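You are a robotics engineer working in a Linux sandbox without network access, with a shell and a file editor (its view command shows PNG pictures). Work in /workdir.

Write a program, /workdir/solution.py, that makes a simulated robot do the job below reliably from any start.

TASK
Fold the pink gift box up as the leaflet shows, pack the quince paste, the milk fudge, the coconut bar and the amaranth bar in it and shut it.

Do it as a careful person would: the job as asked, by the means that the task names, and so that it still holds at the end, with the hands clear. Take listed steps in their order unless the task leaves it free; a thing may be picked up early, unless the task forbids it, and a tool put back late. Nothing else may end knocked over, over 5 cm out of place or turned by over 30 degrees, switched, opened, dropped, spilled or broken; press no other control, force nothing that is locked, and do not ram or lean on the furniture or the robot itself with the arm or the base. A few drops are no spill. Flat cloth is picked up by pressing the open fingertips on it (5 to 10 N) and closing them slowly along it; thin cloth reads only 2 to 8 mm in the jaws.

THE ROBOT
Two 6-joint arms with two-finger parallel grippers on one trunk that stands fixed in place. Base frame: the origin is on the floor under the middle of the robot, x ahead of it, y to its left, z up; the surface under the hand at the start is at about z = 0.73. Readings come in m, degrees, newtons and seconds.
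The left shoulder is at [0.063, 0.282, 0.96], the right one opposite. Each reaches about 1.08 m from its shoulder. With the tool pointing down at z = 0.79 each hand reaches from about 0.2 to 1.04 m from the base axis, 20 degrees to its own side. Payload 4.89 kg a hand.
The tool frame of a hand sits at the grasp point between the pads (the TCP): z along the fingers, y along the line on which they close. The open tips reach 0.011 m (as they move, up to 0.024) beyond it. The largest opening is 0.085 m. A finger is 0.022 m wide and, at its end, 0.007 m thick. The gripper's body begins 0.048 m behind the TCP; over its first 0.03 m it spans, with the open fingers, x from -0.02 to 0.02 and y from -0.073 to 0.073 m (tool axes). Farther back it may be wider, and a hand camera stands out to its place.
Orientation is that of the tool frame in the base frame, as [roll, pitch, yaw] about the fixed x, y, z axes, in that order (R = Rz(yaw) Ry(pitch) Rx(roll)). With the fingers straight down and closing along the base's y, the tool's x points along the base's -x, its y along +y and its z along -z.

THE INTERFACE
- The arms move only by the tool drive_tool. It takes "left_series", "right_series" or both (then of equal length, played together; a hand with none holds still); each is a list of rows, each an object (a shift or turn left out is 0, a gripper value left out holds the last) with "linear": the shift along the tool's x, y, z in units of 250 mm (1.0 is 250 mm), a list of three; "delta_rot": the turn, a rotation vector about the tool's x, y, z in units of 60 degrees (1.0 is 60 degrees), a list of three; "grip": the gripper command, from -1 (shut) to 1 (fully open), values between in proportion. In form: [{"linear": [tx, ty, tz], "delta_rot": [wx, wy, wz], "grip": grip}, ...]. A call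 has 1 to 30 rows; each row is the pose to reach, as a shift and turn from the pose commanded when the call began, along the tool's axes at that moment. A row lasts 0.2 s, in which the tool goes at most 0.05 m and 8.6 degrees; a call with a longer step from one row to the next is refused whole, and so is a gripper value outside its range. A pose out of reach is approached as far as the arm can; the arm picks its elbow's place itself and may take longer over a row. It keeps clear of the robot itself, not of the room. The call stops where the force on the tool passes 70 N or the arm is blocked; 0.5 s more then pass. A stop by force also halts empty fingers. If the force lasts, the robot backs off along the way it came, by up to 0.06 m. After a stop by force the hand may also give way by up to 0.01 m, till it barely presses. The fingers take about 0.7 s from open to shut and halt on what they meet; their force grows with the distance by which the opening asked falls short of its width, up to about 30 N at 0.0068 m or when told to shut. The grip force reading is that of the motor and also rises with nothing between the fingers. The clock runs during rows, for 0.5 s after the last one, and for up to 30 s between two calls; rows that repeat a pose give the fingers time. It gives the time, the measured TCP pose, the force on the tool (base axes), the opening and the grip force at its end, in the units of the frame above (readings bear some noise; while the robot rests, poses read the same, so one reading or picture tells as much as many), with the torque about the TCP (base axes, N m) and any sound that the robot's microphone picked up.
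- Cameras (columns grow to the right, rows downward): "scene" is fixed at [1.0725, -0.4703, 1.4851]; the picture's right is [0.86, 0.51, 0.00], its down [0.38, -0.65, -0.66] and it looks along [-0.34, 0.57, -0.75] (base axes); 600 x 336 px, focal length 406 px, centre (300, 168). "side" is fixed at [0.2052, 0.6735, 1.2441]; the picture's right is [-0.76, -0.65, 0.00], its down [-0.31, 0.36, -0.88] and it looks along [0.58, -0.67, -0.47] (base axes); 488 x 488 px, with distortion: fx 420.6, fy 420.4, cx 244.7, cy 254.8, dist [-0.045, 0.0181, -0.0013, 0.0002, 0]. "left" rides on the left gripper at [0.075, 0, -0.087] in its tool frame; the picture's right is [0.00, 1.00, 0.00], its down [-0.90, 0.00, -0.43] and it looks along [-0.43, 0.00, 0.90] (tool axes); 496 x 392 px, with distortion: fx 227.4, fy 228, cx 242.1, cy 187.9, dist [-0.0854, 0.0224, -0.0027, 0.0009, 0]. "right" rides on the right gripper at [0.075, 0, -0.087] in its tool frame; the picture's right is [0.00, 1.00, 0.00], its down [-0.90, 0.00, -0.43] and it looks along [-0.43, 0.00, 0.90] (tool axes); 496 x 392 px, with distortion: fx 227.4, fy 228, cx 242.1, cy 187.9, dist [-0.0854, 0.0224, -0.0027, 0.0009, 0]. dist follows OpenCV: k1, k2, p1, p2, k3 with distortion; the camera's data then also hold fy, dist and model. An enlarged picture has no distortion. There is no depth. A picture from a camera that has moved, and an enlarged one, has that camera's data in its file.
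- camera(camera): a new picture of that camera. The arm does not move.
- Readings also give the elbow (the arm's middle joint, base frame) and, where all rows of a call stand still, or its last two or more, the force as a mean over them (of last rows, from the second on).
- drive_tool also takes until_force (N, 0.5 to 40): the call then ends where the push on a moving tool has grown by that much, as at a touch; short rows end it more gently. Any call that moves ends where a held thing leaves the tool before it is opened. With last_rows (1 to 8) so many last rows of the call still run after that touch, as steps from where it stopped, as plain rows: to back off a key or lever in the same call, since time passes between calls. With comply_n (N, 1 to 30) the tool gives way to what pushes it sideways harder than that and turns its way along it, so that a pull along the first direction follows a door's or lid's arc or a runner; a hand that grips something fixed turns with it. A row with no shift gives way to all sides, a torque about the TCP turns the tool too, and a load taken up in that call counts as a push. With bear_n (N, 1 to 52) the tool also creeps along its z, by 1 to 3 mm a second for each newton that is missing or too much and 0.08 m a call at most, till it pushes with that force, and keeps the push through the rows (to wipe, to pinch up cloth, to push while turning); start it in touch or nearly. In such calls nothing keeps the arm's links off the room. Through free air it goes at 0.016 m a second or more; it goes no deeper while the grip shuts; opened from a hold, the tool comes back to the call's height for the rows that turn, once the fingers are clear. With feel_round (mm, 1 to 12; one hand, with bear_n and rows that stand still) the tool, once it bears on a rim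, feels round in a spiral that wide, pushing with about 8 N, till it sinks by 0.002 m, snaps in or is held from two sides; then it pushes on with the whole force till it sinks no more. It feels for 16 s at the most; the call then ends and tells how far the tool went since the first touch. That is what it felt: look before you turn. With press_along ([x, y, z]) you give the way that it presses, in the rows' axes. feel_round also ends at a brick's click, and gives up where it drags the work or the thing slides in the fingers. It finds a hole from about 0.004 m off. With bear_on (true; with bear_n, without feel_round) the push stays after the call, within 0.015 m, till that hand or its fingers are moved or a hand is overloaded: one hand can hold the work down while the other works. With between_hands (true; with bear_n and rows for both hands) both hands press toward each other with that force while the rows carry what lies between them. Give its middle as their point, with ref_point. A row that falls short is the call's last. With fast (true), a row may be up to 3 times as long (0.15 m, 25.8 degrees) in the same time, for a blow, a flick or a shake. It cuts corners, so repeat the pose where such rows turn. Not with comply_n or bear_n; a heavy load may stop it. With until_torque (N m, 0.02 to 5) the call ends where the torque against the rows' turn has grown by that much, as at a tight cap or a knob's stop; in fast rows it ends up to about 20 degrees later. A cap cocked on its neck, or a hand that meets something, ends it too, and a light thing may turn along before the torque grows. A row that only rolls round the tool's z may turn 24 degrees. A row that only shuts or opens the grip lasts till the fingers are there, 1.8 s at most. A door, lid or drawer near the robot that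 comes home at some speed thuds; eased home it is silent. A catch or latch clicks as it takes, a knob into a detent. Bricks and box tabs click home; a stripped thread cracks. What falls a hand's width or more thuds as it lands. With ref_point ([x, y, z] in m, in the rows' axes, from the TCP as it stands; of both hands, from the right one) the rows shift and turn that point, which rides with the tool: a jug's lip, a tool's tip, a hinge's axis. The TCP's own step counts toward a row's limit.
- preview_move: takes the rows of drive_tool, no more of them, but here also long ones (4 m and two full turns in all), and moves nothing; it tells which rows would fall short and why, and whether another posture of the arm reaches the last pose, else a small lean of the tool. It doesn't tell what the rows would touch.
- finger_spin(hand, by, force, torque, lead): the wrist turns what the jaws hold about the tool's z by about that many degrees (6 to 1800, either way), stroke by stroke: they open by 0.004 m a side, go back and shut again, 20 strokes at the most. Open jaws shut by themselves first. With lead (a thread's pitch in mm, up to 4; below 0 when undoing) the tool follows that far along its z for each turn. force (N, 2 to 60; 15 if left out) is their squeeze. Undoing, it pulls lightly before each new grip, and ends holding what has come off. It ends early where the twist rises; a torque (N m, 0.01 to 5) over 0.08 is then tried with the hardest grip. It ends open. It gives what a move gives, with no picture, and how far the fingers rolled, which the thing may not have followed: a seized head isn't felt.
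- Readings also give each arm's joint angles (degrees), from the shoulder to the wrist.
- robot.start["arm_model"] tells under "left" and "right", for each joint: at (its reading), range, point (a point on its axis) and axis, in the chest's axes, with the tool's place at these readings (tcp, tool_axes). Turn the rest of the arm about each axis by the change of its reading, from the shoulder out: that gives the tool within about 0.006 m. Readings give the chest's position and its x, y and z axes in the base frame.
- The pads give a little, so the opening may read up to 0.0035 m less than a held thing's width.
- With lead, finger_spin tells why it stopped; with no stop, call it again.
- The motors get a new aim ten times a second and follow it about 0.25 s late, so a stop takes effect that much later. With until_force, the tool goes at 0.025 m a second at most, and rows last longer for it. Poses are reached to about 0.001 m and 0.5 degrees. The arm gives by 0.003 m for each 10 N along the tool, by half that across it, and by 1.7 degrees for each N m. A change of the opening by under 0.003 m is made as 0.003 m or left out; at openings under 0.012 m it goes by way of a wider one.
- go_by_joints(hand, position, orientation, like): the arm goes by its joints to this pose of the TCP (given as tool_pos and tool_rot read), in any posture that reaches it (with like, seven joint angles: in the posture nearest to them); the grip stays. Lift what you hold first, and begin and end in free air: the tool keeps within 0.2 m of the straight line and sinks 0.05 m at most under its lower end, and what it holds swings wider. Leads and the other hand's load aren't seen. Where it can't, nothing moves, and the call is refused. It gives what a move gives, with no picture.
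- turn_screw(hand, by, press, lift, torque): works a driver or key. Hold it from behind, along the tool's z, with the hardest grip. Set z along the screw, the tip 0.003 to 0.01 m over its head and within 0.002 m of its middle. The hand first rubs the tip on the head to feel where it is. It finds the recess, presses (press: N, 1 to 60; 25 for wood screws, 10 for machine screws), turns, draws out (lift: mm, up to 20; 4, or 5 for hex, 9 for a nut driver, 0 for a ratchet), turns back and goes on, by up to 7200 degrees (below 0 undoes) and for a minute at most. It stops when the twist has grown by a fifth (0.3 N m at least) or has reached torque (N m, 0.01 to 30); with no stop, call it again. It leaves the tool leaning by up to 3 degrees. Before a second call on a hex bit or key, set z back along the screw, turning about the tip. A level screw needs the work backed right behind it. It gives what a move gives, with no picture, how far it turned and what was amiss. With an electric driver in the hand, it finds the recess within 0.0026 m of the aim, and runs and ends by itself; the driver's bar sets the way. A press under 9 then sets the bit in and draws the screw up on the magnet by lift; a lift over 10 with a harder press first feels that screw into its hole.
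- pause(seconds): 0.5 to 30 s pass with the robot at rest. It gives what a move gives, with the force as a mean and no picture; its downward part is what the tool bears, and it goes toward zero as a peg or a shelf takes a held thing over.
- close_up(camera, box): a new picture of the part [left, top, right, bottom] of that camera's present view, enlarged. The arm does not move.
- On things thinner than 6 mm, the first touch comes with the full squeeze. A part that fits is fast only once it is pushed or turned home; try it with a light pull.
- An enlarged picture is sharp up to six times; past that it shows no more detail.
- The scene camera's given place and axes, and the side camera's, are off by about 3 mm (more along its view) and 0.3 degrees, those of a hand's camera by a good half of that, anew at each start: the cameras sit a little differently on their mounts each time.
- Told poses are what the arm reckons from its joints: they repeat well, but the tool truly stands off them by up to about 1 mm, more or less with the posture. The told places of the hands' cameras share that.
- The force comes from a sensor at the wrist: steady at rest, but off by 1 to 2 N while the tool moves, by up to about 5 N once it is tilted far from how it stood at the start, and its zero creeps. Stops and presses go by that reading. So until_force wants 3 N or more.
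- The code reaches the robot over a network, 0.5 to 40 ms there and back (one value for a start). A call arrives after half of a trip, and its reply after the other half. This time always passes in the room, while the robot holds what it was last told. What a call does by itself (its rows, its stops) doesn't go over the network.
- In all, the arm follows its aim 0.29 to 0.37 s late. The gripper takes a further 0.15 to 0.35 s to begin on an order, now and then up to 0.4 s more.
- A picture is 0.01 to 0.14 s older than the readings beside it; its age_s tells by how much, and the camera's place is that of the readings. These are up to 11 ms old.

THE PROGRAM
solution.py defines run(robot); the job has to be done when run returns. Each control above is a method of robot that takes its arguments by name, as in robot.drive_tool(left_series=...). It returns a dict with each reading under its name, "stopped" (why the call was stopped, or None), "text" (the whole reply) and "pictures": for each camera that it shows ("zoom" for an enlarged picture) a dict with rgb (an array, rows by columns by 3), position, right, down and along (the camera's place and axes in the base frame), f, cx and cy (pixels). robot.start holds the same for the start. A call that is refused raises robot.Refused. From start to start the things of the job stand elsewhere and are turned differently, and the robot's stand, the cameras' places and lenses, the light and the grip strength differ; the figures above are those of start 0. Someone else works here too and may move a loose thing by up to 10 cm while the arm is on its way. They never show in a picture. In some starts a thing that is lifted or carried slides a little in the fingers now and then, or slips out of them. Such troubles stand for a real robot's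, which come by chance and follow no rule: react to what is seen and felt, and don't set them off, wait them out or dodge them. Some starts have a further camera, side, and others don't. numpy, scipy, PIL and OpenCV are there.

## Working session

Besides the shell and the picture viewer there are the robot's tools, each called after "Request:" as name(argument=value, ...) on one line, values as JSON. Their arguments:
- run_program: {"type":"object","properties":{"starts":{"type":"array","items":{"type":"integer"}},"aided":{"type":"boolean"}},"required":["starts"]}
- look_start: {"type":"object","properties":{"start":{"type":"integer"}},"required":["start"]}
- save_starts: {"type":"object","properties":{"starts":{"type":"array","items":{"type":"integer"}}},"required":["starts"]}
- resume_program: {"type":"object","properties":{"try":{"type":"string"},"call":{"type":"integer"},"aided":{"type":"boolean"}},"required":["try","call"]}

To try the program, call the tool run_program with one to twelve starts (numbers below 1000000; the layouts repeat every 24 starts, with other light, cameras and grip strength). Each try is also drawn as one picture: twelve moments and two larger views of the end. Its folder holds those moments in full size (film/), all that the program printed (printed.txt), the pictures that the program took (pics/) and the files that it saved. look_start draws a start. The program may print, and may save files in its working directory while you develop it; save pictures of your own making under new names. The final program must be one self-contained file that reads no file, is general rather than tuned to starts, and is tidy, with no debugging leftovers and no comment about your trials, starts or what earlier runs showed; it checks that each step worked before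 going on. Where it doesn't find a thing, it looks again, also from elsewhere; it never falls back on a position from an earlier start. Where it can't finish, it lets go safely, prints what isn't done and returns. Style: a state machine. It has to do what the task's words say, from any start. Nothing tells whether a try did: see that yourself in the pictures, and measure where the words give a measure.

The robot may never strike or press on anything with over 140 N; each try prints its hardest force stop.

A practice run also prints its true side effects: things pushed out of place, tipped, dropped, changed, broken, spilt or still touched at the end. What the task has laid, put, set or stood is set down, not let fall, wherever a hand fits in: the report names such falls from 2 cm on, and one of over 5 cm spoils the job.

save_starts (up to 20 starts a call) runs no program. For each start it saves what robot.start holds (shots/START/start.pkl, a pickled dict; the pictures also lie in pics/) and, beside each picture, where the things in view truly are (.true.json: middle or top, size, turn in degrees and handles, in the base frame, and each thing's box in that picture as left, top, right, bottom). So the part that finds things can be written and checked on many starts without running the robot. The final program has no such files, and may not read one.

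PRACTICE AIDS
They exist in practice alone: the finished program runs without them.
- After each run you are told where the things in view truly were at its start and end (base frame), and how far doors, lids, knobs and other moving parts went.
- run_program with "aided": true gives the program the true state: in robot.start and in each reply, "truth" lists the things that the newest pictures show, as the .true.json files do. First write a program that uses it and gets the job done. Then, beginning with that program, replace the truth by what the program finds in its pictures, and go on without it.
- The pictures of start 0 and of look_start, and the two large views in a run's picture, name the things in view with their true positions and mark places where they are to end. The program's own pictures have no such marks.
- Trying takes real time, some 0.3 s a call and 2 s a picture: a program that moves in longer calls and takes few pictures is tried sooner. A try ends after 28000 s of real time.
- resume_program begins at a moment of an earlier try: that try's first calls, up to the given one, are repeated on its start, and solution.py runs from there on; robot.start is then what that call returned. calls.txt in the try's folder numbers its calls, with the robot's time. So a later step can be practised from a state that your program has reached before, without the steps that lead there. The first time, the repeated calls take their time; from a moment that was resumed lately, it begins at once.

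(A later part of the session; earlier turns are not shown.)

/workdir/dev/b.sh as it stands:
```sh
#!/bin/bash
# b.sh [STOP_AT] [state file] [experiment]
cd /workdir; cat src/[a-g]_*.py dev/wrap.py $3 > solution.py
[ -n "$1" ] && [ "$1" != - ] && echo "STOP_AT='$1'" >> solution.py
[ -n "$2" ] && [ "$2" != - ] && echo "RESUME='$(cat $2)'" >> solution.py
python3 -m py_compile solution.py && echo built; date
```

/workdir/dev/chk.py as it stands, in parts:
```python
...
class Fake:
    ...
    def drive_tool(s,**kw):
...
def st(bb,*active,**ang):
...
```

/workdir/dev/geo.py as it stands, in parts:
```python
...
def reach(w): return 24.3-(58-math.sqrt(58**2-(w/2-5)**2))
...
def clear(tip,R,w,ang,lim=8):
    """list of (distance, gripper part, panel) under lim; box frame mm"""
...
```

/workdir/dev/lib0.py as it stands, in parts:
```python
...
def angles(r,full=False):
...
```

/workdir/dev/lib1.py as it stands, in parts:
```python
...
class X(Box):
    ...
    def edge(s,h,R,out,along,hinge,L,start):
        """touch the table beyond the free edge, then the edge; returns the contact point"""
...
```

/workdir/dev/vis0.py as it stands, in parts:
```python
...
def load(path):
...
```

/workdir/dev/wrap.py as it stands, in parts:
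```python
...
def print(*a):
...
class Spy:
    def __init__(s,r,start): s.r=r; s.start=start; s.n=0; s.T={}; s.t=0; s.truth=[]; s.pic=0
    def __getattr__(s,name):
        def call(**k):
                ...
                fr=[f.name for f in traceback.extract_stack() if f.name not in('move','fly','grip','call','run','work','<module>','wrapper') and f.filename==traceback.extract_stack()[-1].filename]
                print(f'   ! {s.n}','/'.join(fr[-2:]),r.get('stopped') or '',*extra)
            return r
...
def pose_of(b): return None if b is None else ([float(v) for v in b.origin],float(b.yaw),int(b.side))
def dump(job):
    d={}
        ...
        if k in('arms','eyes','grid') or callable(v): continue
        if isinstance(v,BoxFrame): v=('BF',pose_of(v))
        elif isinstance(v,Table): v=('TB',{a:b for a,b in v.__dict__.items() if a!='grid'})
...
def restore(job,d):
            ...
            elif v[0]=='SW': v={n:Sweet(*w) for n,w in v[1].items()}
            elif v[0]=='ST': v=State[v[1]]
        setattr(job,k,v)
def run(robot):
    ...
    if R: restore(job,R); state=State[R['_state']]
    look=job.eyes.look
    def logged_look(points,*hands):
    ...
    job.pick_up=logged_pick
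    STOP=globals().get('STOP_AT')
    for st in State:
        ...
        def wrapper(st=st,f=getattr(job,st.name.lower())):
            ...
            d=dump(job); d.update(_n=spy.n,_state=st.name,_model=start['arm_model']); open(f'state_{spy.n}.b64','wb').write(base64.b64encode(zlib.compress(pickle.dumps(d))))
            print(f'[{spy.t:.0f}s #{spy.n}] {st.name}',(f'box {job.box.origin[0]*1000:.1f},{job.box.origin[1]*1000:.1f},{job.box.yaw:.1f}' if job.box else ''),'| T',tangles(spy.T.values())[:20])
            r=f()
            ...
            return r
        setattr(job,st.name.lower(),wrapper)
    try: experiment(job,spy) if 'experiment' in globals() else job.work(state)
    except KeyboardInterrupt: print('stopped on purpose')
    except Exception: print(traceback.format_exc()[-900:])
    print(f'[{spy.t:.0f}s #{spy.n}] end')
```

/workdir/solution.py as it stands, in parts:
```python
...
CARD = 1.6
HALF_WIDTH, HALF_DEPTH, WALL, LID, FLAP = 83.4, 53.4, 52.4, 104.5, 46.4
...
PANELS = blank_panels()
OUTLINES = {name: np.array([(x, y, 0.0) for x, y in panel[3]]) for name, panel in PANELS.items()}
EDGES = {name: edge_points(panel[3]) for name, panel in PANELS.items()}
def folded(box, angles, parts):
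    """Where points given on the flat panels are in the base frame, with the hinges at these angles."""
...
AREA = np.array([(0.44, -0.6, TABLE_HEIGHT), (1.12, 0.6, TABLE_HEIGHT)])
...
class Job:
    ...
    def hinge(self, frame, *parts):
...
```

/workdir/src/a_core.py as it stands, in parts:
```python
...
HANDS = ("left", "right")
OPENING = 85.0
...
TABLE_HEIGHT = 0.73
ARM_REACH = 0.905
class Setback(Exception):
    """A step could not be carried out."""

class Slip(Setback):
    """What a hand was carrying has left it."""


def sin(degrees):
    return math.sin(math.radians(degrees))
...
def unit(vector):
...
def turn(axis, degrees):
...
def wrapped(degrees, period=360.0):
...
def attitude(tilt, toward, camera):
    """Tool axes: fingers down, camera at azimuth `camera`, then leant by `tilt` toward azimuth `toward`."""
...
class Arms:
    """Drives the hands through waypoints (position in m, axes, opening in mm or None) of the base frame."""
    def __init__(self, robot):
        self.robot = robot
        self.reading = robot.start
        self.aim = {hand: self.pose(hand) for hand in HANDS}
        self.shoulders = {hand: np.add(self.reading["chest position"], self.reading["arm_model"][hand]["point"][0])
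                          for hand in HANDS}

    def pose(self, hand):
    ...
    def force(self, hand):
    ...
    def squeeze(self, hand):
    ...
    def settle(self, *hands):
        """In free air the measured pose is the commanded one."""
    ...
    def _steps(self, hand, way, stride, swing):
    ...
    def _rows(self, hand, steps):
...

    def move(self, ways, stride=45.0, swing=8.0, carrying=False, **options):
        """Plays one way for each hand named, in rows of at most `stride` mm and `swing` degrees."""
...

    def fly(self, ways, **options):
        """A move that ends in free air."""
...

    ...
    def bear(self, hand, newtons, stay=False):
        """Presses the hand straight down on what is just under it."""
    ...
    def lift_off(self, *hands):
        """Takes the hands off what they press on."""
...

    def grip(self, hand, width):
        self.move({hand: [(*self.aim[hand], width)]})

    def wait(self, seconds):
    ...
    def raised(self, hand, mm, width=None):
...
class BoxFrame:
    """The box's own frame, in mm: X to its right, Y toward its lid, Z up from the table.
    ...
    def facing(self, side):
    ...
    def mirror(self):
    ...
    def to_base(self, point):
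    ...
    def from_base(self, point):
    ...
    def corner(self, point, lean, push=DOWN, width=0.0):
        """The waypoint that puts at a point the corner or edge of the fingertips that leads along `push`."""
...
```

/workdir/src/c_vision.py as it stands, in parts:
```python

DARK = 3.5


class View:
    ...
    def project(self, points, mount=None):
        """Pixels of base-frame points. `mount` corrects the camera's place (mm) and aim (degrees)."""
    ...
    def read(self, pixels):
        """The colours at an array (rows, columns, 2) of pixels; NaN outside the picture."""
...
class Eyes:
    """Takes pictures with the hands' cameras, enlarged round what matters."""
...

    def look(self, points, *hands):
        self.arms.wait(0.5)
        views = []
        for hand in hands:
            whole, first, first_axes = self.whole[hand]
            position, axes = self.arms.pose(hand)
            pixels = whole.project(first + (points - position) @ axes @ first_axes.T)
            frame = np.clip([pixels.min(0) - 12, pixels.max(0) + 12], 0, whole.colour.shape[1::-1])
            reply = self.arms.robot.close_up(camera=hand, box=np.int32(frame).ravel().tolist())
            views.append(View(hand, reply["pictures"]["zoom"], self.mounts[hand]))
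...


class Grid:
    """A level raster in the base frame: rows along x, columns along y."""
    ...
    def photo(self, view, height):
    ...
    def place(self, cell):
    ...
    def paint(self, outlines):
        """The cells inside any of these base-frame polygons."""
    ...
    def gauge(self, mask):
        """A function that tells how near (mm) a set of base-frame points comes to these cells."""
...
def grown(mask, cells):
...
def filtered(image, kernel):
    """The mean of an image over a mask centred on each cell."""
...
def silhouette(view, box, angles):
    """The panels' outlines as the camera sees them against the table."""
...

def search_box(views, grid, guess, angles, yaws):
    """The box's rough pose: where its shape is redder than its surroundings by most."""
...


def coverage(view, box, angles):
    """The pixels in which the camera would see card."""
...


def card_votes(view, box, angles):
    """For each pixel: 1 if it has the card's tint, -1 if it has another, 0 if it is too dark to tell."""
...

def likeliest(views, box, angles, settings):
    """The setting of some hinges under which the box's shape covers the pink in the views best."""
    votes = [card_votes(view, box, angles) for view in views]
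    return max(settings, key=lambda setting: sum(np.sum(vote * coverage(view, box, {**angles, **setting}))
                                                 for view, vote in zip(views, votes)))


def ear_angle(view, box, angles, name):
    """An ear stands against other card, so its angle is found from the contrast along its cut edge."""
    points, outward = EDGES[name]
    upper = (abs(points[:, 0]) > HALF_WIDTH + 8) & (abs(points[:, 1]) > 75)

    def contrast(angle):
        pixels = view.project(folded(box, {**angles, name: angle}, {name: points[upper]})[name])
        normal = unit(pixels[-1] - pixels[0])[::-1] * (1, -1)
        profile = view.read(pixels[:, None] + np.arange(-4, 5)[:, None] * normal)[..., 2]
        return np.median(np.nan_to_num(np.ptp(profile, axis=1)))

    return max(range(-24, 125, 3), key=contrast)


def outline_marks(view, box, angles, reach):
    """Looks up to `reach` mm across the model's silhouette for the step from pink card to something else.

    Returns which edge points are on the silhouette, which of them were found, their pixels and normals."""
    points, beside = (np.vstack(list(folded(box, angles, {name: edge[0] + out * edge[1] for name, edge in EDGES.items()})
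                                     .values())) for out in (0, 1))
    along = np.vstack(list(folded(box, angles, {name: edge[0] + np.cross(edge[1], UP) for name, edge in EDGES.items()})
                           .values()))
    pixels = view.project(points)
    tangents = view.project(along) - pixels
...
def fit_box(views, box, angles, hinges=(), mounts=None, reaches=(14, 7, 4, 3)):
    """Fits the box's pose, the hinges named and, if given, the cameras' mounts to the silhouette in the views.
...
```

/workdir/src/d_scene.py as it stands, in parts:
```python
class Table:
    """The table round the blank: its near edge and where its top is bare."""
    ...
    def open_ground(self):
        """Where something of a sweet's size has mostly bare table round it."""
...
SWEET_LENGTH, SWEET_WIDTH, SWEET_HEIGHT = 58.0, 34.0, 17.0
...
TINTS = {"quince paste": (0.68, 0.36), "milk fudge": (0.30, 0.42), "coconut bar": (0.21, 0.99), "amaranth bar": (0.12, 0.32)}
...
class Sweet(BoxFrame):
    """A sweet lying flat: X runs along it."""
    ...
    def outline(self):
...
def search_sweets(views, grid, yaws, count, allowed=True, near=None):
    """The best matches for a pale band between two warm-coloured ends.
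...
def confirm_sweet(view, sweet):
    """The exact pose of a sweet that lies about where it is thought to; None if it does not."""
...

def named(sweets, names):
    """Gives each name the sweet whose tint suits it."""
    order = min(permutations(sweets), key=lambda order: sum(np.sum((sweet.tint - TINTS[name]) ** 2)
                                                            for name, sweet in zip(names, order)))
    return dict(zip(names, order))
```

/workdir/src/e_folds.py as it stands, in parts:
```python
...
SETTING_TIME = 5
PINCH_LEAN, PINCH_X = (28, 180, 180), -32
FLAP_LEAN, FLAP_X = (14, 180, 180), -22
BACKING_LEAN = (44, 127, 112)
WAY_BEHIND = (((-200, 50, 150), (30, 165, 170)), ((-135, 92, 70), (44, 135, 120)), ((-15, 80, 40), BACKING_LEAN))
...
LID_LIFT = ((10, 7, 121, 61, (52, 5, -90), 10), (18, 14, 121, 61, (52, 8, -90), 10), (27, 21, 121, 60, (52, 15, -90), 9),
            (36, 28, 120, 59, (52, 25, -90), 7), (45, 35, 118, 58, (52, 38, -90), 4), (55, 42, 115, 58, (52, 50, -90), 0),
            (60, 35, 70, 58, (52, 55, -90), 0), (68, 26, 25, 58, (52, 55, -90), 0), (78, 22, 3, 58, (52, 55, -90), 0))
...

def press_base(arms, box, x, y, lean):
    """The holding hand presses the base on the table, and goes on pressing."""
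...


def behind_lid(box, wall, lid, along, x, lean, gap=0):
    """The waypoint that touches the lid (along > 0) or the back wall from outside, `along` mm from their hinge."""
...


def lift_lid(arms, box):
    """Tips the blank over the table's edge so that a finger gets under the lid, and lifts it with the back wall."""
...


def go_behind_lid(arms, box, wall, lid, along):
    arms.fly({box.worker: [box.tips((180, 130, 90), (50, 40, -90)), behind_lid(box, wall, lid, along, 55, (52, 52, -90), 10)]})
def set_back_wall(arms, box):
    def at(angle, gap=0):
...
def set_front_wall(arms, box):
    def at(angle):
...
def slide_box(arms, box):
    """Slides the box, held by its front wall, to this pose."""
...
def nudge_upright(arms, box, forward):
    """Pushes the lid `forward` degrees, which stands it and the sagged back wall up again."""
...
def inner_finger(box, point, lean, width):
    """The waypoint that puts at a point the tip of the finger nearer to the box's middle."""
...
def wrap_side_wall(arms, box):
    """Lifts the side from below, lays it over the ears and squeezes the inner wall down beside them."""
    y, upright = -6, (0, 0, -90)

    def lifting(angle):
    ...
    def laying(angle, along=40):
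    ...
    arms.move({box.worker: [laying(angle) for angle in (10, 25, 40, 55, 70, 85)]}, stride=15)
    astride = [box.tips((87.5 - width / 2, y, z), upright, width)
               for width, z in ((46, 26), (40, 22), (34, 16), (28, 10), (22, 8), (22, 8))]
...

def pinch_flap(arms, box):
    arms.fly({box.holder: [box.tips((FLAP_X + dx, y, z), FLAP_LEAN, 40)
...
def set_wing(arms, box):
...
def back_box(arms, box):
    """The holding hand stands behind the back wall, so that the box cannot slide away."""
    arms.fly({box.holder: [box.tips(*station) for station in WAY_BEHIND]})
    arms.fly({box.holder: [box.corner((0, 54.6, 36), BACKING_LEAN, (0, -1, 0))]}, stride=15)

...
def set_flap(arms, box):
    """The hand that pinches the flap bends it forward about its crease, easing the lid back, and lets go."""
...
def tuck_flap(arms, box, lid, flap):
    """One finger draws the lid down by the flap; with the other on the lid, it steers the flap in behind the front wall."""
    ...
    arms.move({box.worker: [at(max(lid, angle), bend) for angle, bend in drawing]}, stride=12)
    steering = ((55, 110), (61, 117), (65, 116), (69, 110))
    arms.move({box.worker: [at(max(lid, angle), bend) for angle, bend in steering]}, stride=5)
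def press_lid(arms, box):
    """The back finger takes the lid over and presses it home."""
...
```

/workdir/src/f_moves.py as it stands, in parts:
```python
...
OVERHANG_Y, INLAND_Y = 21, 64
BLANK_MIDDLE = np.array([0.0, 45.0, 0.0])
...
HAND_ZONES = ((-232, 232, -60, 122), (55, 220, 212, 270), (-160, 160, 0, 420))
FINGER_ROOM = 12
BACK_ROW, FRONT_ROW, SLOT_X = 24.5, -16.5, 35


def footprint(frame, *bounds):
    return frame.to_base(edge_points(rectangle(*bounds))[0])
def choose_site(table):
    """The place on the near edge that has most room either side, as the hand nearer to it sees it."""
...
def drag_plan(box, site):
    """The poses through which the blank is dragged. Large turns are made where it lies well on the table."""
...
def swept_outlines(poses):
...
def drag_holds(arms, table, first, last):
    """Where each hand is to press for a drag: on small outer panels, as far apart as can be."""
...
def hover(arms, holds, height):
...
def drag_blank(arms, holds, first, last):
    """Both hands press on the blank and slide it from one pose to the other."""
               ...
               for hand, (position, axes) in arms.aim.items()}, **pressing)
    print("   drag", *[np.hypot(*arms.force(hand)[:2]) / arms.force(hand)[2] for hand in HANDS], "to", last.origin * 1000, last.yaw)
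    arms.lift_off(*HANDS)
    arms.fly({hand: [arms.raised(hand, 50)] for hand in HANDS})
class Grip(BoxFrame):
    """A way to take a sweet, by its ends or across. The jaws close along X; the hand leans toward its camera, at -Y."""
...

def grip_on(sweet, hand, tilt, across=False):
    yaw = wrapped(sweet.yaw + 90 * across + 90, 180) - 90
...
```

```bash
cd /workdir; python3 - <<'E'
s=open('src/c_vision.py').read()
old=s[s.index("def likeliest("):s.index("def outline_marks(")]
new='''def likeliest(views, box, angles, settings):
    """The setting of some hinges under which the box's shape covers the pink in the views best."""
    votes = [card_votes(view, box, angles) for view in views]
    return max(settings, key=lambda setting: sum(np.sum(vote * coverage(view, box, {**angles, **setting}))
                                                 for view, vote in zip(views, votes)))


def in_place(views, box, angles):
    """Whether the box's shape covers the pink better where the box is thought to be than a little beside that."""
    votes = [card_votes(view, box, angles) for view in views]
    poses = [BoxFrame(box.to_base((x, y, 0)), box.yaw) for x, y in ((0, 0), (16, 0), (-16, 0), (0, 16), (0, -16))]
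    here, *beside = (sum(np.sum(vote * coverage(view, pose, angles)) for view, vote in zip(views, votes)) for pose in poses)
    return here > max(0, *beside)


def edge_angle(view, box, angles, name):
    """Ears and wings stand against other card, so their angle is found from the contrast across their upper edge."""
    points, outward = EDGES[name]
    upper = points[(outward[:, 1] * np.sign(points[:, 1]) > 0.6) & (abs(points[:, 0] - PANELS[name][1][0]) > 8)]

    def contrast(angle):
        pixels = view.project(folded(box, {**angles, name: angle}, {name: upper})[name])
        normal = unit(pixels[-1] - pixels[0])[::-1] * (1, -1)
        profile = view.read(pixels[:, None] + np.arange(-4, 5)[:, None] * normal)[..., 2]
        return np.median(np.nan_to_num(np.ptp(profile, axis=1)))

    return max(range(-24, 125, 3), key=contrast)


'''
s=s.replace(old,new)
old=s[s.index("def search_box("):s.index("def coverage(")]
new='''def search_box(views, guess, angles, yaws):
    """The box's rough pose: where its shape is redder than its surroundings by most."""
    grid = Grid(*AREA, 0.004)
    photos = np.array([grid.photo(view, TABLE_HEIGHT) for view in views])
    redness = np.clip(photos[..., 0] - np.maximum(photos[..., 1] - 0.3, 0), -0.1, 0.25)
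    redness = np.float32(np.nan_to_num(redness) / np.maximum(np.isfinite(redness).sum(0), 1))
    stamp = Grid(guess.origin - 70 * grid.step, guess.origin + 70.5 * grid.step, grid.step)
    best = (-math.inf, None)
    for yaw in yaws:
        shapes = [stamp.paint(silhouette(view, BoxFrame(guess.origin, yaw), angles)) for view in views]
        contrast = sum(filtered(red, shape) - filtered(red, grown(shape, 6) & ~shape) for red, shape in zip(redness, shapes))
        cell = np.unravel_index(contrast.argmax(), contrast.shape)
        if contrast[cell] > best[0]:
            best = contrast[cell], BoxFrame((*grid.place(cell), TABLE_HEIGHT), yaw)
    return best[1]


'''
s=s.replace(old,new)
s=s.replace("DARK = 3.5\n","DARK = 3.5\nAREA = ((0.44, -0.6), (1.12, 0.6))\n")
s=s.replace('''    def look(self, points, *hands):
        self.arms.wait(0.5)
        views = []
''','''    def look(self, points, *hands):
        """Views from hands that have only just stopped."""
        self.arms.wait(0.5)
        return self.glance(points, *hands)

    def glance(self, points, *hands):
        views = []
''')
s=s.replace('''            reply = self.arms''','''            if np.any(frame[1] - frame[0] < 24):
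                raise Setback(f"the {hand} camera does not show what it should")
            reply = self.arms''')
s+='''

def box_points(box, *settings):
    """The corners of all panels under each of these settings of the hinges."""
    return np.vstack([outline for angles in settings for outline in folded(box, angles, OUTLINES).values()])
'''
open('src/c_vision.py','w').write(s)

s=open('src/d_scene.py').read()
old=s[s.index("def named("):]
new='''def named(sweets, names):
    """Gives each sweet the name that suits its tint."""
    order = min(permutations(names, len(sweets)),
                key=lambda order: sum(np.sum((sweet.tint - TINTS[name]) ** 2) for name, sweet in zip(order, sweets)))
    return dict(zip(order, sweets))
'''
s=s.replace(old,new)
open('src/d_scene.py','w').write(s)

s=open('src/a_core.py').read()
old=s[s.index("    def move(self"):s.index("    def fly(self")]
new='''    def move(self, ways, stride=45.0, swing=8.0, watch=None, **options):
        """Plays one way for each hand named, in rows of at most `stride` mm and `swing` degrees.

        The robot also stops where it feels something leave the fingers; `watch` is called then."""
        steps = {hand: self._steps(hand, way, stride, swing) for hand, way in ways.items()}
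        length = max(map(len, steps.values()))
        for series in steps.values():
            series += [series[-1]] * (length - len(series))
        for first in range(0, length, 30):
            part = {hand: series[first:first + 30] for hand, series in steps.items()}
            rows = {hand + "_series": self._rows(hand, series) for hand, series in part.items()}
            self.reading = self.robot.drive_tool(**rows, **options)
            self.clicks += self.reading["text"].count("click")
            stopped = self.reading["stopped"]
            if stopped:
                self.settle(*ways)
                if "left the tool" not in stopped:
                    raise Setback(stopped)
                if watch:
                    watch()
                row = first + int(re.search(r"row (\\d+)", self.reading["text"])[1]) - 1
                return self.move({hand: series[row:] for hand, series in steps.items()}, stride, swing, watch, **options)
            for hand, series in part.items():
                self.aim[hand] = series[-1][:2]

'''
s=s.replace(old,new)
s=s.replace('''        self.reading = robot.start
''','''        self.reading = robot.start
        self.clicks = 0
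''')
s=s.replace('''class Slip(Setback):
    """What a hand was carrying has left it."""


''','')
s=s.replace('''    def grip(self, hand, width):''','''    def withdraw(self, hand):
        """Draws a hand back along its fingers, then up until it is clear of everything."""
        self.settle(hand)
        position, axes = self.aim[hand]
        if position[2] < TABLE_HEIGHT + 0.26:
            back = position - 0.06 * axes[:, 2]
            self.move({hand: [(back, axes, None), (np.r_[back[:2], max(back[2], TABLE_HEIGHT + 0.26)], axes, None)]}, stride=25)
            self.settle(hand)

    def grip(self, hand, width):''')
open('src/a_core.py','w').write(s)

s=open('src/e_folds.py').read()
old=s[s.index("def press_base("):s.index("def behind_lid(")]
new='''def press_base(arms, box, x=-40, y=2, lean=BASE_LEAN):
    """The holding hand presses the base on the table, and goes on pressing."""
    arms.fly({box.holder: [box.corner((x, y, 22), lean), box.corner((x, y, 6), lean)]})
    arms.bear(box.holder, 25, stay=True)


def release_base(arms, box):
    arms.lift_off(box.holder)
    arms.fly({box.holder: [box.tips((-90, 0, 110), BASE_LEAN)]})


'''
s=s.replace(old,new)
s=s.replace("PINCH_LEAN, PINCH_X =","TIPPING_LEAN, UNDER_LEAN, BASE_LEAN = (46, -110, -110), (52, 5, -90), (25, 180, -90)\nPINCH_LEAN, PINCH_X =")
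old=s[s.index("def lift_lid("):s.index("def go_behind_lid(")]
new='''def under_lid(box, point):
    return box.corner(point, UNDER_LEAN, (-0.3, 0, 1))


def approach_blank(arms, box):
    arms.fly({box.holder: [box.corner((-20, -65, z), TIPPING_LEAN) for z in (90, 10)],
              box.worker: [under_lid(box, (130, 228, 120)), under_lid(box, (100, 228, 22))]})


def lift_lid(arms, box):
    """Tips the blank over the table's edge so that a finger gets under the lid, and lifts it with the back wall."""
    arms.move({box.holder: [box.corner((-20, -64, -11), TIPPING_LEAN)]}, stride=5)
    arms.fly({box.worker: [under_lid(box, (62, 226, 19))]}, stride=20)
    arms.move({box.holder: [box.corner((-20, -65, 10), TIPPING_LEAN)]}, stride=8)
    press_base(arms, box, -20, -8, TIPPING_LEAN)
    arms.move({box.worker: [behind_lid(box, *station) for station in LID_LIFT]}, stride=30)


'''
s=s.replace(old,new)
old=s[s.index("    astride = [box.tips("):s.index("def pinch_flap(")]
new='''    astride = [box.tips((87.5 - width / 2, y, z), UPRIGHT, width)
               for width, z in ((46, 26), (40, 22), (34, 16), (28, 10), (22, 8), (22, 8))]
    arms.move({box.worker: [laying(100, 43), laying(112, 46), inner_finger(box, (38, y, 28), UPRIGHT, 54), *astride]}, stride=6)


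def straddle_side_wall(arms, box):
    arms.fly({box.worker: [box.tips((80, WALL_Y, z), UPRIGHT, 36) for z in (110, 70)]})
    arms.move({box.worker: [box.tips((80, WALL_Y, 20), UPRIGHT, 36), box.tips((78, WALL_Y, 8), UPRIGHT, 22)]}, stride=12)


def squeeze_side_wall(arms, box):
    """Squeezes the inner wall against the outer one; returns the thickness of both."""
    arms.move({box.worker: [(*box.tips((82.5, WALL_Y, 8), UPRIGHT, 10)[:2], 0)] * 5})
    thickness = arms.width(box.worker)
    arms.move({box.worker: [box.tips((HALF_WIDTH, WALL_Y, 8), UPRIGHT, max(14, thickness + 6))] * 2})
    arms.fly({box.worker: [box.tips((HALF_WIDTH, WALL_Y, 62), UPRIGHT, max(14, thickness + 6))]}, stride=25)
    return thickness


def press_side_wall(arms, box, y):
    """Presses on the wall's top to drive its tabs into their slots."""
    arms.fly({box.worker: [box.tips((83, y, z), UPRIGHT) for z in (62, 58)]})
    arms.bear(box.worker, 15)
    arms.lift_off(box.worker)


'''
s=s.replace(old,new)
s=s.replace('''lays it over the ears and squeezes the inner wall down beside them."""
    y, upright = -6, (0, 0, -90)
''','''lays it over the ears and turns the inner wall down beside them."""
    y = WALL_Y
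''')
s=s.replace("BACKING_LEAN = (44, 127, 112)","UPRIGHT, WALL_Y = (0, 0, -90), -6\nBACKING_LEAN = (44, 127, 112)")
s=s.replace("box.corner((0, 54.6, 36), BACKING_LEAN","box.corner((0, 53.6, 36), BACKING_LEAN")
s=s.replace("((55, 110), (61, 117), (65, 116), (69, 110))","((55, 111), (61, 119), (65, 117), (69, 110))")
open('src/e_folds.py','w').write(s)

s=open('src/f_moves.py').read()
s=s.replace('''    print("   drag", *[np.hypot(*arms.force(hand)[:2]) / arms.force(hand)[2] for hand in HANDS], "to", last.origin * 1000, last.yaw)
''','')
old=s[s.index("def grip_on("):]
new='''def grip_on(sweet, hand, tilt):
    """The grip by a sweet's ends that has the camera on the robot's side."""
    return Grip(sweet.origin, wrapped(sweet.yaw + 90, 180) - 90, hand, SWEET_LENGTH, tilt)


def all_grips(sweet):
    yaws = [wrapped(sweet.yaw + 90 * quarter + 90) - 90 for quarter in range(4)]
    return [Grip(sweet.origin, yaw, hand, SWEET_WIDTH if quarter % 2 else SWEET_LENGTH, tilt)
            for quarter, yaw in enumerate(yaws) if abs(yaw + 90) < 105 for hand in HANDS for tilt in (6, 18, 30)]


def close_on_sweet(arms, grip, name):
    """Takes the sweet gently; tells whether it is between the pads."""
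    arms.fly({grip.hand: [grip.open_at(0)]}, stride=16)
    arms.move({grip.hand: [grip.at(0, grip.span + 5)] * 3})
    arms.grip(grip.hand, grip.span * (1 - SQUASH[name]))
    arms.wait(0.5)
    return arms.squeeze(grip.hand) > FIRM


def carry(arms, hand, way, **options):
    def watch():
        if arms.squeeze(hand) < FIRM:
            raise Setback("the sweet has slipped out of the fingers")

    arms.fly({hand: way}, watch=watch, **options)
    watch()


def set_down(arms, grip):
    """Sets the sweet in the fingers on the table."""
    carry(arms, grip.hand, [grip.at(28)])
    carry(arms, grip.hand, [grip.at(0.5)], stride=14)
    arms.move({grip.hand: [grip.open_at(0.5)] * 2})
    arms.fly({grip.hand: [grip.open_at(90)]})


def in_box(grip, box, x, y, z, roll=0):
    """A waypoint for a hand with a sweet. Rolling it keeps its knuckles off the side wall."""
    position, axes, _ = box.tips((x, y, z), (grip.tilt, -90, -90), SWEET_LENGTH)
    tips, rolled = box.to_base((x, y, z)), turn(box.axes[:, 1], -roll * box.side)
    return tips + rolled @ (position - tips), rolled @ axes, None


def way_to_box(grip, box, row):
    side = math.copysign(1, box.from_base(grip.origin)[0])
    return [grip.at(30), *(in_box(grip, box, *station) for station in (
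        (side * 220, -10, 45), (side * 160, -15, 80), (SLOT_X, row - 15, 82, 6)))]


def set_in_box(arms, grip, box, row, floor):
    carry(arms, grip.hand, [in_box(grip, box, SLOT_X, row, z, 11) for z in (50, floor + 14.2)], stride=17)
    arms.grip(grip.hand, SWEET_LENGTH + 5)
    arms.fly({grip.hand: [in_box(grip, box, 28, row - 5, 60, 11), box.tips((SLOT_X, -5, 125), (6, -90, -90), SWEET_LENGTH + 5)]})
'''
s=s.replace(old,new)
s=s.replace("FINGER_ROOM = 12\n",'''FINGER_ROOM = 12
# The share by which the jaws close past each sweet's size, for a squeeze of about 5 N, and the least that shows a hold.
SQUASH = {"quince paste": 0.155, "milk fudge": 0.07, "coconut bar": 0.05, "amaranth bar": 0.07}
FIRM = 1.2
''')
open('src/f_moves.py','w').write(s)
E
cat > src/g_job.py <<'E'


class State(Enum):
    SURVEY = auto()
    PARK = auto()
    DRAG = auto()
    BACK_WALL = auto()
    FRONT_WALL = auto()
    EARS = auto()
    SIDE_WALLS = auto()
    SLIDE = auto()
    PACK = auto()
    WINGS = auto()
    FLAP = auto()
    LID = auto()
    RECOVER = auto()
    GIVE_UP = auto()
    END = auto()


# How often a state may be entered: 4 times, unless it is listed here.
MOST_VISITS = {State.SURVEY: 45, State.PARK: 14, State.DRAG: 16, State.EARS: 6, State.SIDE_WALLS: 6, State.PACK: 12,
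               State.WINGS: 6, State.RECOVER: 14}
# The leaflet's steps in their order, each with the least angles of the hinges that show it done.
STEPS = {State.BACK_WALL: {"back wall": 70},
         State.FRONT_WALL: {"front wall": 75},
         State.EARS: {f"{hand} {end} ear": 78 for hand in HANDS for end in ("front", "back")},
         State.SIDE_WALLS: {f"{hand} inner wall": 90 for hand in HANDS},
         State.PACK: {},
         State.WINGS: {f"{hand} wing": 70 for hand in HANDS},
         State.FLAP: {"flap": 40},
         State.LID: {"lid": 85}}
# The ways a side wall may stand (outer wall, top, inner wall): flat, sprung back, wrapped loosely, locked.
WALL_SHAPES = FLAT, _, _, LOOSE, LOCKED = (0, 0, 0), (30, 50, 0), (52, 50, 55), (89, 88, 89), (90, 90, 90)
VANTAGES = ((0.68, 0.2, 1.2), (0.62, 0.32, 1.17), (0.74, 0.16, 1.14))
LOOK_FROM = ((190, 10, 180), (33, 0, -90))


class Job:
    """One method for each state: it does its step, measures the result and names the next state."""

    def __init__(self, robot):
        self.arms = Arms(robot)
        self.eyes = Eyes(self.arms)
        self.grid = Grid(*AREA, 0.002)
        self.box = BoxFrame((0.75, 0, TABLE_HEIGHT), 0)
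        self.table = self.site = None
        self.angles = {}
        self.sweets, self.packed = {}, {}
        self.holds = {}
        self.load = None
        self.visits = Counter()
        self.misses = 0

    def work(self, state=State.SURVEY):
        while state is not State.END:
            self.visits[state] += 1
            if self.visits[state] > MOST_VISITS.get(state, 4):
                state = State.GIVE_UP
            try:
                state = getattr(self, state.name.lower())()
            except (Setback, self.arms.robot.Refused) as setback:
                print(f"{state.name}: {setback}")
                state = State.END if state is State.GIVE_UP else State.RECOVER

    # What is done, and what comes next

    def undone(self, step, hand=""):
        if step is State.PACK:
            return [name for name in TINTS if name not in self.packed]
        return [hinge for hinge, least in STEPS[step].items() if hinge.startswith(hand) and self.angles.get(hinge, 0) < least]

    def side_to_do(self, step, first):
        return next(box for box in (self.frame(first), self.frame(-first)) if self.undone(step, box.worker))

    def next_step(self):
        if not self.holds and self.misplaced():
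            return State.PARK
        if self.off_site() > 1:
            return State.SLIDE if not self.undone(State.FRONT_WALL) else State.DRAG
        return next((step for step in STEPS if self.undone(step)), State.END)

    def goal(self):
        """Where the box belongs: over the table's edge until its walls are up, then wholly on the table."""
        inland = 0 if self.undone(State.SIDE_WALLS) else INLAND_Y - OVERHANG_Y
        return BoxFrame(self.site.to_base((0, inland, 0)), self.site.yaw)

    def off_site(self):
        """How far the box is from there, in units of what is tolerable."""
        x, y, _ = self.goal().from_base(self.box.origin)
        slack = 1 if not self.angles else 2 if self.undone(State.SIDE_WALLS) else 5
        return max(abs(x) / 8, abs(y) / 3, abs(wrapped(self.box.yaw - self.site.yaw)) / 1.2) / slack

    def frame(self, way=1):
        return self.box.facing(way * self.site.side)

    # Looking

    def views_from_above(self):
        x, y, z = VANTAGES[self.misses % len(VANTAGES)]
        self.arms.fly({hand: [(np.array([x, way * y, z]), attitude(0, 0, 180), OPENING)] for hand, way in zip(HANDS, (1, -1))})
        views = []
        for hand, way in zip(HANDS, (1, -1)):
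            corners = [(x, way * side, TABLE_HEIGHT) for x, side in ((0.47, 0.55), (0.47, -0.1), (1.12, 0.6), (1.12, -0.1))]
            views += self.eyes.look(np.array(corners), hand)
        return views

    def find_box(self, views):
        box = search_box(views, self.box, self.angles, range(-180, 180, 4))
        if self.angles:
            box = search_box(views, box, self.angles, box.yaw + np.arange(-20, 21, 4))
        box, _, agreement = fit_box(views, box, self.angles)
        if agreement > 0.3:
            self.box = box
        return agreement > 0.3

    def inspect_blank(self, views):
        """Looks at the blank closely from two sides with each hand, which also shows how the cameras sit."""
        x, y, _ = self.box.to_base(BLANK_MIDDLE)
        for ahead, camera in ((0.03, 180), (0.0, 90)):
            self.arms.fly({hand: [(np.array([min(x + ahead, 0.76), y + way * 0.12, TABLE_HEIGHT + 0.19]),
                                   attitude(0, 0, way * camera), OPENING)] for hand, way in zip(HANDS, (1, -1))})
            views = views + self.eyes.look(box_points(self.box, {}), *HANDS)
        self.box = fit_box(views, self.box, {}, mounts=self.eyes.mounts)[0]

    def inspect_box(self):
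        """Measures the pose of the standing box from both sides."""
        self.arms.fly({box.worker: [box.tips(*LOOK_FROM)] for box in (self.frame(), self.frame(-1))})
        views = self.eyes.look(box_points(self.box, self.angles), *HANDS)
        box, _, agreement = fit_box(views, self.box, self.angles)
        if agreement < 0.35:
            raise Setback("the box is not where it was")
        self.box = box

    def verify(self, views):
        if not in_place(views, self.box, self.angles):
            raise Setback("the box has been moved")

    def examine(self, box, settings):
        """The working hand looks at the box and notes which of these settings its hinges have."""
        self.arms.fly({box.worker: [box.tips(*LOOK_FROM)]})
        views = self.eyes.look(box_points(self.box, *({**self.angles, **setting} for setting in settings)), box.worker)
        self.angles.update(likeliest(views, self.box, self.angles, settings))
        self.verify(views)
        return views[0]

    def find_sweets(self, views):
        names = self.undone(State.PACK)
        allowed = self.table.open_ground()
        if self.angles:
            allowed &= ~grown(self.grid.paint([footprint(self.box, -86, 86, -54, 54)]), 6)
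        self.sweets = named(search_sweets(views, self.grid, range(0, 180, 15), len(names), allowed), names)
        missing = [name for name in names if name not in self.sweets]
        if missing and not self.undone(State.SIDE_WALLS):
            self.find_in_box(missing[0])
        return len(self.sweets) + len(self.packed) == len(TINTS)

    def find_in_box(self, name):
        """Looks into the box for a sweet besides those that are known to be there."""
        box = self.frame()
        self.stand_by()
        grid = Grid(box.origin - 0.12, box.origin + 0.12, 0.0015)
        free = grid.paint([footprint(box, -64, 64, -37, 37)]) & ~grid.paint(sweet.outline() for sweet in self.packed.values())
        self.arms.fly({box.worker: [box.tips(point, (0, 0, -90), OPENING) for point in ((120, -20, 170), (0, 15, 240))]})
        views = self.eyes.look(footprint(box, -90, 90, -60, 60), box.worker)
        for sweet in search_sweets(views, grid, range(0, 180, 6), 1, free, box.origin):
            self.packed[name] = sweet

    # Holding the box

    def hold(self, box, take, release):
        """This frame's holding hand takes the box over from its working hand."""
        if box.holder not in self.holds:
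            self.holds[box.holder] = release, box
            take(self.arms, box)
        self.let_go(box.worker)

    def let_go(self, hand):
        if hand in self.holds:
            release, box = self.holds.pop(hand)
            release(self.arms, box)

    def stand_by(self, *hands):
        self.arms.fly({box.worker: [box.tips((290, 0, 170), UPRIGHT, OPENING)]
                       for box in (self.site, self.site.mirror()) if box.worker in (hands or HANDS)})

    def free_hands(self):
        if self.load and self.arms.squeeze(self.load.hand) > FIRM:
            self.arms.fly({self.load.hand: [self.arms.raised(self.load.hand, 30), self.load.at(90)]})
            set_down(self.arms, self.load)
        self.load = None
        for hand in sorted(HANDS, key=lambda hand: hand in self.holds):
            self.arms.settle(hand)
            self.let_go(hand)
            self.arms.withdraw(hand)

    # Making room for the work

    def nearest_hand(self, sweet):
        return self.site.worker if self.site.from_base(sweet.origin)[0] > 0 else self.site.holder

    def busy_ground(self):
        outlines = [footprint(self.site, *zone) for zone in HAND_ZONES]
        if not self.angles:
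            outlines += swept_outlines(drag_plan(self.box, self.site))
        return self.grid.gauge(self.grid.paint(outlines))

    def neighbours(self, name):
        return self.grid.gauge(self.grid.paint(sweet.outline() for other, sweet in self.sweets.items() if other != name))

    def box_ground(self):
        return self.grid.gauge(self.grid.paint([footprint(self.box, -90, 90, -56, 56)] if self.angles else []))

    def handy(self, name):
        """Whether a sweet can be taken by its ends where it lies."""
        sweet = self.sweets[name]
        grips = [grip_on(sweet, self.nearest_hand(sweet), tilt) for tilt in (6, 20)]
        return (self.neighbours(name)(grips[0].fingers()) > 3 and self.box_ground()(grips[0].knuckles()) > 0
                and all(self.arms.stretch(grip.hand, grip.at(100)) < ARM_REACH for grip in grips))

    def misplaced(self):
        """The sweets that lie in the work's way or cannot be taken well."""
        busy, folding = self.busy_ground(), self.undone(State.SIDE_WALLS)
        return [name for name, sweet in self.sweets.items() if folding and busy(sweet.outline()) < 8 or not self.handy(name)]

    def parking_grip(self, name):
        sweet, neighbours, box = self.sweets[name], self.neighbours(name), self.box_ground()
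        things = self.grid.gauge(self.table.behind_edge & ~self.table.bare)
        grips = [grip for grip in all_grips(sweet) if self.arms.stretch(grip.hand, grip.at(100)) < ARM_REACH]
        if not grips:
            raise Setback(f"the {name} is out of reach")
        return max(grips, key=lambda grip: 4 * min(neighbours(grip.fingers()), 8) + 8 * min(box(grip.knuckles()), 4)
                   + min(things(grip.knuckles()), 10) / 2 - grip.tilt / 6 + 20 * (grip.hand == self.nearest_hand(sweet)))

    def parking_place(self, name, grip):
        """The grip's pose at the roomiest place that is out of the work's way and easy to reach."""
        busy, neighbours = self.busy_ground(), self.neighbours(name)
        brink, things = (self.grid.gauge(~self.table.bare & where) for where in (True, self.table.behind_edge))
        spots = np.dstack([self.grid.x, self.grid.y, np.full_like(self.grid.x, TABLE_HEIGHT)])[::3, ::3][self.table.bare[::3, ::3]]
        spots = spots[self.site.from_base(spots)[:, 0] * self.site.from_base(grip.origin)[0] > 0]
        choices = []
        for yaw in (-175, -90, -5):
            if abs(yaw - grip.yaw) > 135:
                continue
            goal = grip.moved((0, 0, 0), yaw)
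            sweet = Sweet((0, 0, 0), yaw + 90 * (grip.span < SWEET_LENGTH))
            again = grip_on(sweet, grip.hand, 6)
            body, fingers, knuckles = (spots[:, None] + points[::2] for points in (
                sweet.outline(), np.vstack([goal.fingers(), again.fingers()]), np.vstack([goal.knuckles(), again.knuckles()])))
            stretch = np.max([self.arms.stretch(grip.hand, (spots + pose[0], pose[1])) for pose in (goal.at(100), again.at(100))], 0)
            room = np.min([busy(body) - 14, brink(body) - 6, neighbours(fingers) - 8, neighbours(body) - 26,
                           (ARM_REACH - 0.015 - stretch) * 1000], 0)
            score = (np.minimum(room, 12) * 4 + np.minimum(things(knuckles), 20) / 2
                     - np.linalg.norm(spots - grip.origin, axis=1) * 40)
            choices.append((score.max(), room[score.argmax()], yaw, tuple(spots[score.argmax()])))
        _, room, yaw, spot = max(choices)
        if room < 0:
            raise Setback(f"there is no room to set the {name} aside")
        return grip.moved(spot, yaw)

    def sight_sweet(self, name, grip, heights):
        """Looks at a sweet from one height after another, as glare may hide it, and aims the grip anew."""
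        sweet = self.sweets[name]
        for height in heights:
            self.arms.fly({grip.hand: [grip.open_at(height)]})
            found = confirm_sweet(*self.eyes.look(footprint(sweet, -55, 55, -45, 45), grip.hand), sweet)
            if found:
                self.sweets[name] = found
                return grip.moved(found.origin, grip.yaw + found.yaw - sweet.yaw)
        raise Setback(f"the {name} is not where it was")

    def pick_up(self, name, grip):
        """Closes in on a sweet, looking on the way, and takes it. Returns the grip as made."""
        self.arms.fly({grip.hand: [grip.open_at(130)]})
        for heights in ((100, 140), (40, 70, 100)):
            grip = self.sight_sweet(name, grip, heights)
        self.arms.fly({grip.hand: [grip.open_at(30)]})
        if not close_on_sweet(self.arms, grip, name):
            self.arms.move({grip.hand: [grip.open_at(0)] * 2})
            raise Setback(f"the fingers missed the {name}")
        self.load = grip
        return grip

    def free_slot(self, hand):
        """The side and row for the next sweet, and the height of what it will lie on."""
        own = 1 if hand == "right" else -1
        packed = self.grid.gauge(self.grid.paint(sweet.outline() for sweet in self.packed.values()))
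        for side, row in ((own, BACK_ROW), (own, FRONT_ROW), (-own, BACK_ROW), (-own, FRONT_ROW)):
            if packed(footprint(self.box.facing(side), SLOT_X - 33, SLOT_X + 33, row - 14, row + 14)) > 0:
                return side, row, CARD
        return own, BACK_ROW, CARD + SWEET_HEIGHT

    # The states

    def survey(self):
        """Finds the box and the sweets from above."""
        views = self.views_from_above()
        found = self.find_box(views)
        if found:
            if not self.angles and (self.site is None or self.off_site() < 2):
                self.inspect_blank(views)
            if self.site is None:
                self.table = Table(views, self.grid, self.box)
            found = self.find_sweets(views)
        if not found:
            self.misses += 1
            return State.SURVEY if self.misses < 9 else State.GIVE_UP
        self.table.bare |= grown(self.grid.paint(sweet.outline() for sweet in self.sweets.values()), 9) & self.table.behind_edge
        self.site = self.site or choose_site(self.table)
        if self.angles:
            self.stand_by()
            self.inspect_box()
        return self.next_step()

    def park(self):
        """Sets aside a sweet that lies in the way."""
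        name = max(self.misplaced(), key=lambda name: min(self.neighbours(name)(self.parking_grip(name).fingers()), 8))
        grip = self.parking_grip(name)
        goal = self.parking_place(name, grip)
        self.stand_by()
        grip = self.pick_up(name, grip)
        carry(self.arms, grip.hand, [grip.at(28)])
        set_down(self.arms, goal)
        self.load = None
        return State.SURVEY

    def drag(self):
        """Drags the blank to the table's edge."""
        first, last = drag_plan(self.box, self.site)[:2]
        holds = drag_holds(self.arms, self.table, first, last)
        hover(self.arms, holds, 70)
        hover(self.arms, holds, 25)
        self.verify(self.eyes.look(box_points(self.box, self.angles), *HANDS))
        drag_blank(self.arms, holds, first, last)
        return State.SURVEY

    def back_wall(self):
        box = self.frame()
        if self.angles.get("back wall", 0) < 30:
            self.let_go(box.holder)
            self.stand_by()
            approach_blank(self.arms, box)
            self.verify(self.eyes.look(box_points(self.box, self.angles), *HANDS))
            self.holds[box.holder] = release_base, box
            lift_lid(self.arms, box)
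        else:
            self.hold(box, press_base, release_base)
            go_behind_lid(self.arms, box, self.angles["back wall"], self.angles["lid"], -8)
        set_back_wall(self.arms, box)
        self.examine(box, [{"back wall": wall, "lid": lid} for wall in range(0, 96, 4) for lid in (0, -16)])
        if self.angles["back wall"] < 30:
            self.angles.clear()
            raise Setback("the finger missed the lid")
        self.arms.lift_off(box.holder)
        del self.holds[box.holder]
        return self.next_step()

    def front_wall(self):
        box = self.frame()
        self.hold(box, press_base, release_base)
        set_front_wall(self.arms, box)
        self.examine(box, [{"front wall": angle} for angle in range(90, -1, -5)])
        return self.next_step()

    def ears(self):
        box = self.side_to_do(State.EARS, -1)
        self.hold(box, pinch_front_wall, release_front_wall)
        self.arms.fly({box.worker: [box.tips(*LOOK_FROM)]})
        ears = self.undone(State.EARS, box.worker)
        for ear in ears:
            (set_front_ear if "front" in ear else set_back_ear)(self.arms, box)
        view = self.examine(box, [{"back wall": wall} for wall in range(72, 93, 4)])
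        self.angles.update({ear: edge_angle(view, self.box, self.angles, ear) for ear in ears})
        return self.next_step()

    def side_walls(self):
        box = self.side_to_do(State.SIDE_WALLS, 1)
        hinges = [f"{box.worker} {part}" for part in ("outer wall", "wall top", "inner wall")]
        self.hold(box, pinch_front_wall, release_front_wall)
        if self.angles["lid"] < -8 or self.angles["back wall"] < 82:
            nudge_upright(self.arms, box, 18)
            self.examine(box, [{"back wall": wall, "lid": lid} for wall in range(72, 93, 3) for lid in (-16, -8, 0)])
            return State.SIDE_WALLS
        self.arms.fly({box.worker: [box.tips(*LOOK_FROM)]})
        clicks = self.arms.clicks
        (wrap_side_wall if self.angles.get(hinges[0], 0) < 45 else straddle_side_wall)(self.arms, box)
        if squeeze_side_wall(self.arms, box) < 9:
            for y in (WALL_Y, 22, -28):
                if self.arms.clicks < clicks + 2:
                    press_side_wall(self.arms, box, y)
        shapes = [shape for shape in WALL_SHAPES if shape != (LOOSE if self.arms.clicks > clicks else LOCKED)]
        self.examine(box, [dict(zip(hinges, shape)) for shape in shapes])
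        return self.next_step()

    def slide(self):
        """Brings the standing box to where it belongs."""
        box = self.frame(-1 if self.site.worker in self.holds else 1)
        self.hold(box, pinch_front_wall, release_front_wall)
        self.box = self.goal()
        box = self.box.facing(box.side)
        self.holds[box.holder] = release_front_wall, box
        slide_box(self.arms, box)
        self.let_go(box.holder)
        self.inspect_box()
        return self.next_step()

    def pack(self):
        name = self.undone(State.PACK)[0]
        hand = self.nearest_hand(self.sweets[name])
        side, row, floor = self.free_slot(hand)
        box, other = self.box.facing(side), HANDS[hand == "left"]
        self.stand_by()
        grip = self.pick_up(name, grip_on(self.sweets[name], hand, 20 if row > 0 else 6))
        carry(self.arms, hand, way_to_box(grip, box, row))
        self.verify(self.eyes.glance(box_points(self.box, self.angles), other))
        set_in_box(self.arms, grip, box, row, floor)
        self.load = None
        slot = Sweet(box.to_base((SLOT_X, row, 0)), box.yaw)
        found = confirm_sweet(*self.eyes.look(footprint(box, -85, 85, -55, 55), hand), slot)
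        self.stand_by(hand)
        if not found:
            return State.SURVEY
        self.packed[name] = Sweet(found.origin, found.yaw)
        del self.sweets[name]
        if not self.sweets:
            self.inspect_box()
        return self.next_step()

    def wings(self):
        box = self.side_to_do(State.WINGS, -1)
        wing = f"{box.worker} wing"
        self.let_go(box.worker)
        self.hold(box, pinch_flap, release_flap)
        set_wing(self.arms, box)
        self.angles[wing] = edge_angle(self.examine(box, [{wing: 0}, {wing: 84}]), self.box, self.angles, wing)
        return self.next_step()

    def flap(self):
        box = self.frame()
        self.let_go(box.worker)
        self.hold(box, pinch_flap, release_flap)
        self.holds[box.worker] = leave_back, box.mirror()
        back_box(self.arms, box.mirror())
        set_flap(self.arms, box)
        del self.holds[box.holder]
        self.examine(box.mirror(), [{"flap": flap, "lid": lid} for flap in range(0, 81, 4) for lid in (0, 6)])
        return self.next_step()

    def lid(self):
        box = self.frame(-1)
        self.hold(box, back_box, leave_back)
        tuck_flap(self.arms, box, self.angles["lid"], self.angles["flap"])
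        self.let_go(box.holder)
        press_lid(self.arms, box)
        self.examine(box, [{"lid": 90, "flap": 90}] + [{"lid": lid, "flap": 52} for lid in range(0, 75, 4)]
                     + [{"lid": lid, "flap": 96} for lid in range(70, 85, 4)])
        return self.next_step()

    def recover(self):
        self.free_hands()
        return State.SURVEY

    def give_up(self):
        print("Not done:", ", ".join(part for step in STEPS for part in self.undone(step)))
        self.free_hands()
        return State.END


def run(robot):
    Job(robot).work()
E
python3 - <<'E'
s=open('/workdir/dev/wrap.py').read()
a=s.index("    look=job.eyes.look"); b=s.index("    STOP=globals()")
s=s[:a]+'''    glance=job.eyes.glance
    def logged_look(points,*hands):
        views=[]
        for h in hands:
            views+=glance(points,h)
            REC.append(dict(n=spy.n,hand=h,by=['/'.join(f.name for f in traceback.extract_stack()[-6:-1]),''],truth=spy.truth,box=pose_of(job.box),angles=dict(job.angles),mount=job.eyes.mounts[h].tolist(),
              sweets={n:pose_of(w) for n,w in job.sweets.items()},packed={n:pose_of(w) for n,w in job.packed.items()},arms={g:[np.array(v).tolist() for v in job.arms.pose(g)]+[job.arms.width(g)] for g in HANDS},position=views[-1].position.tolist()))
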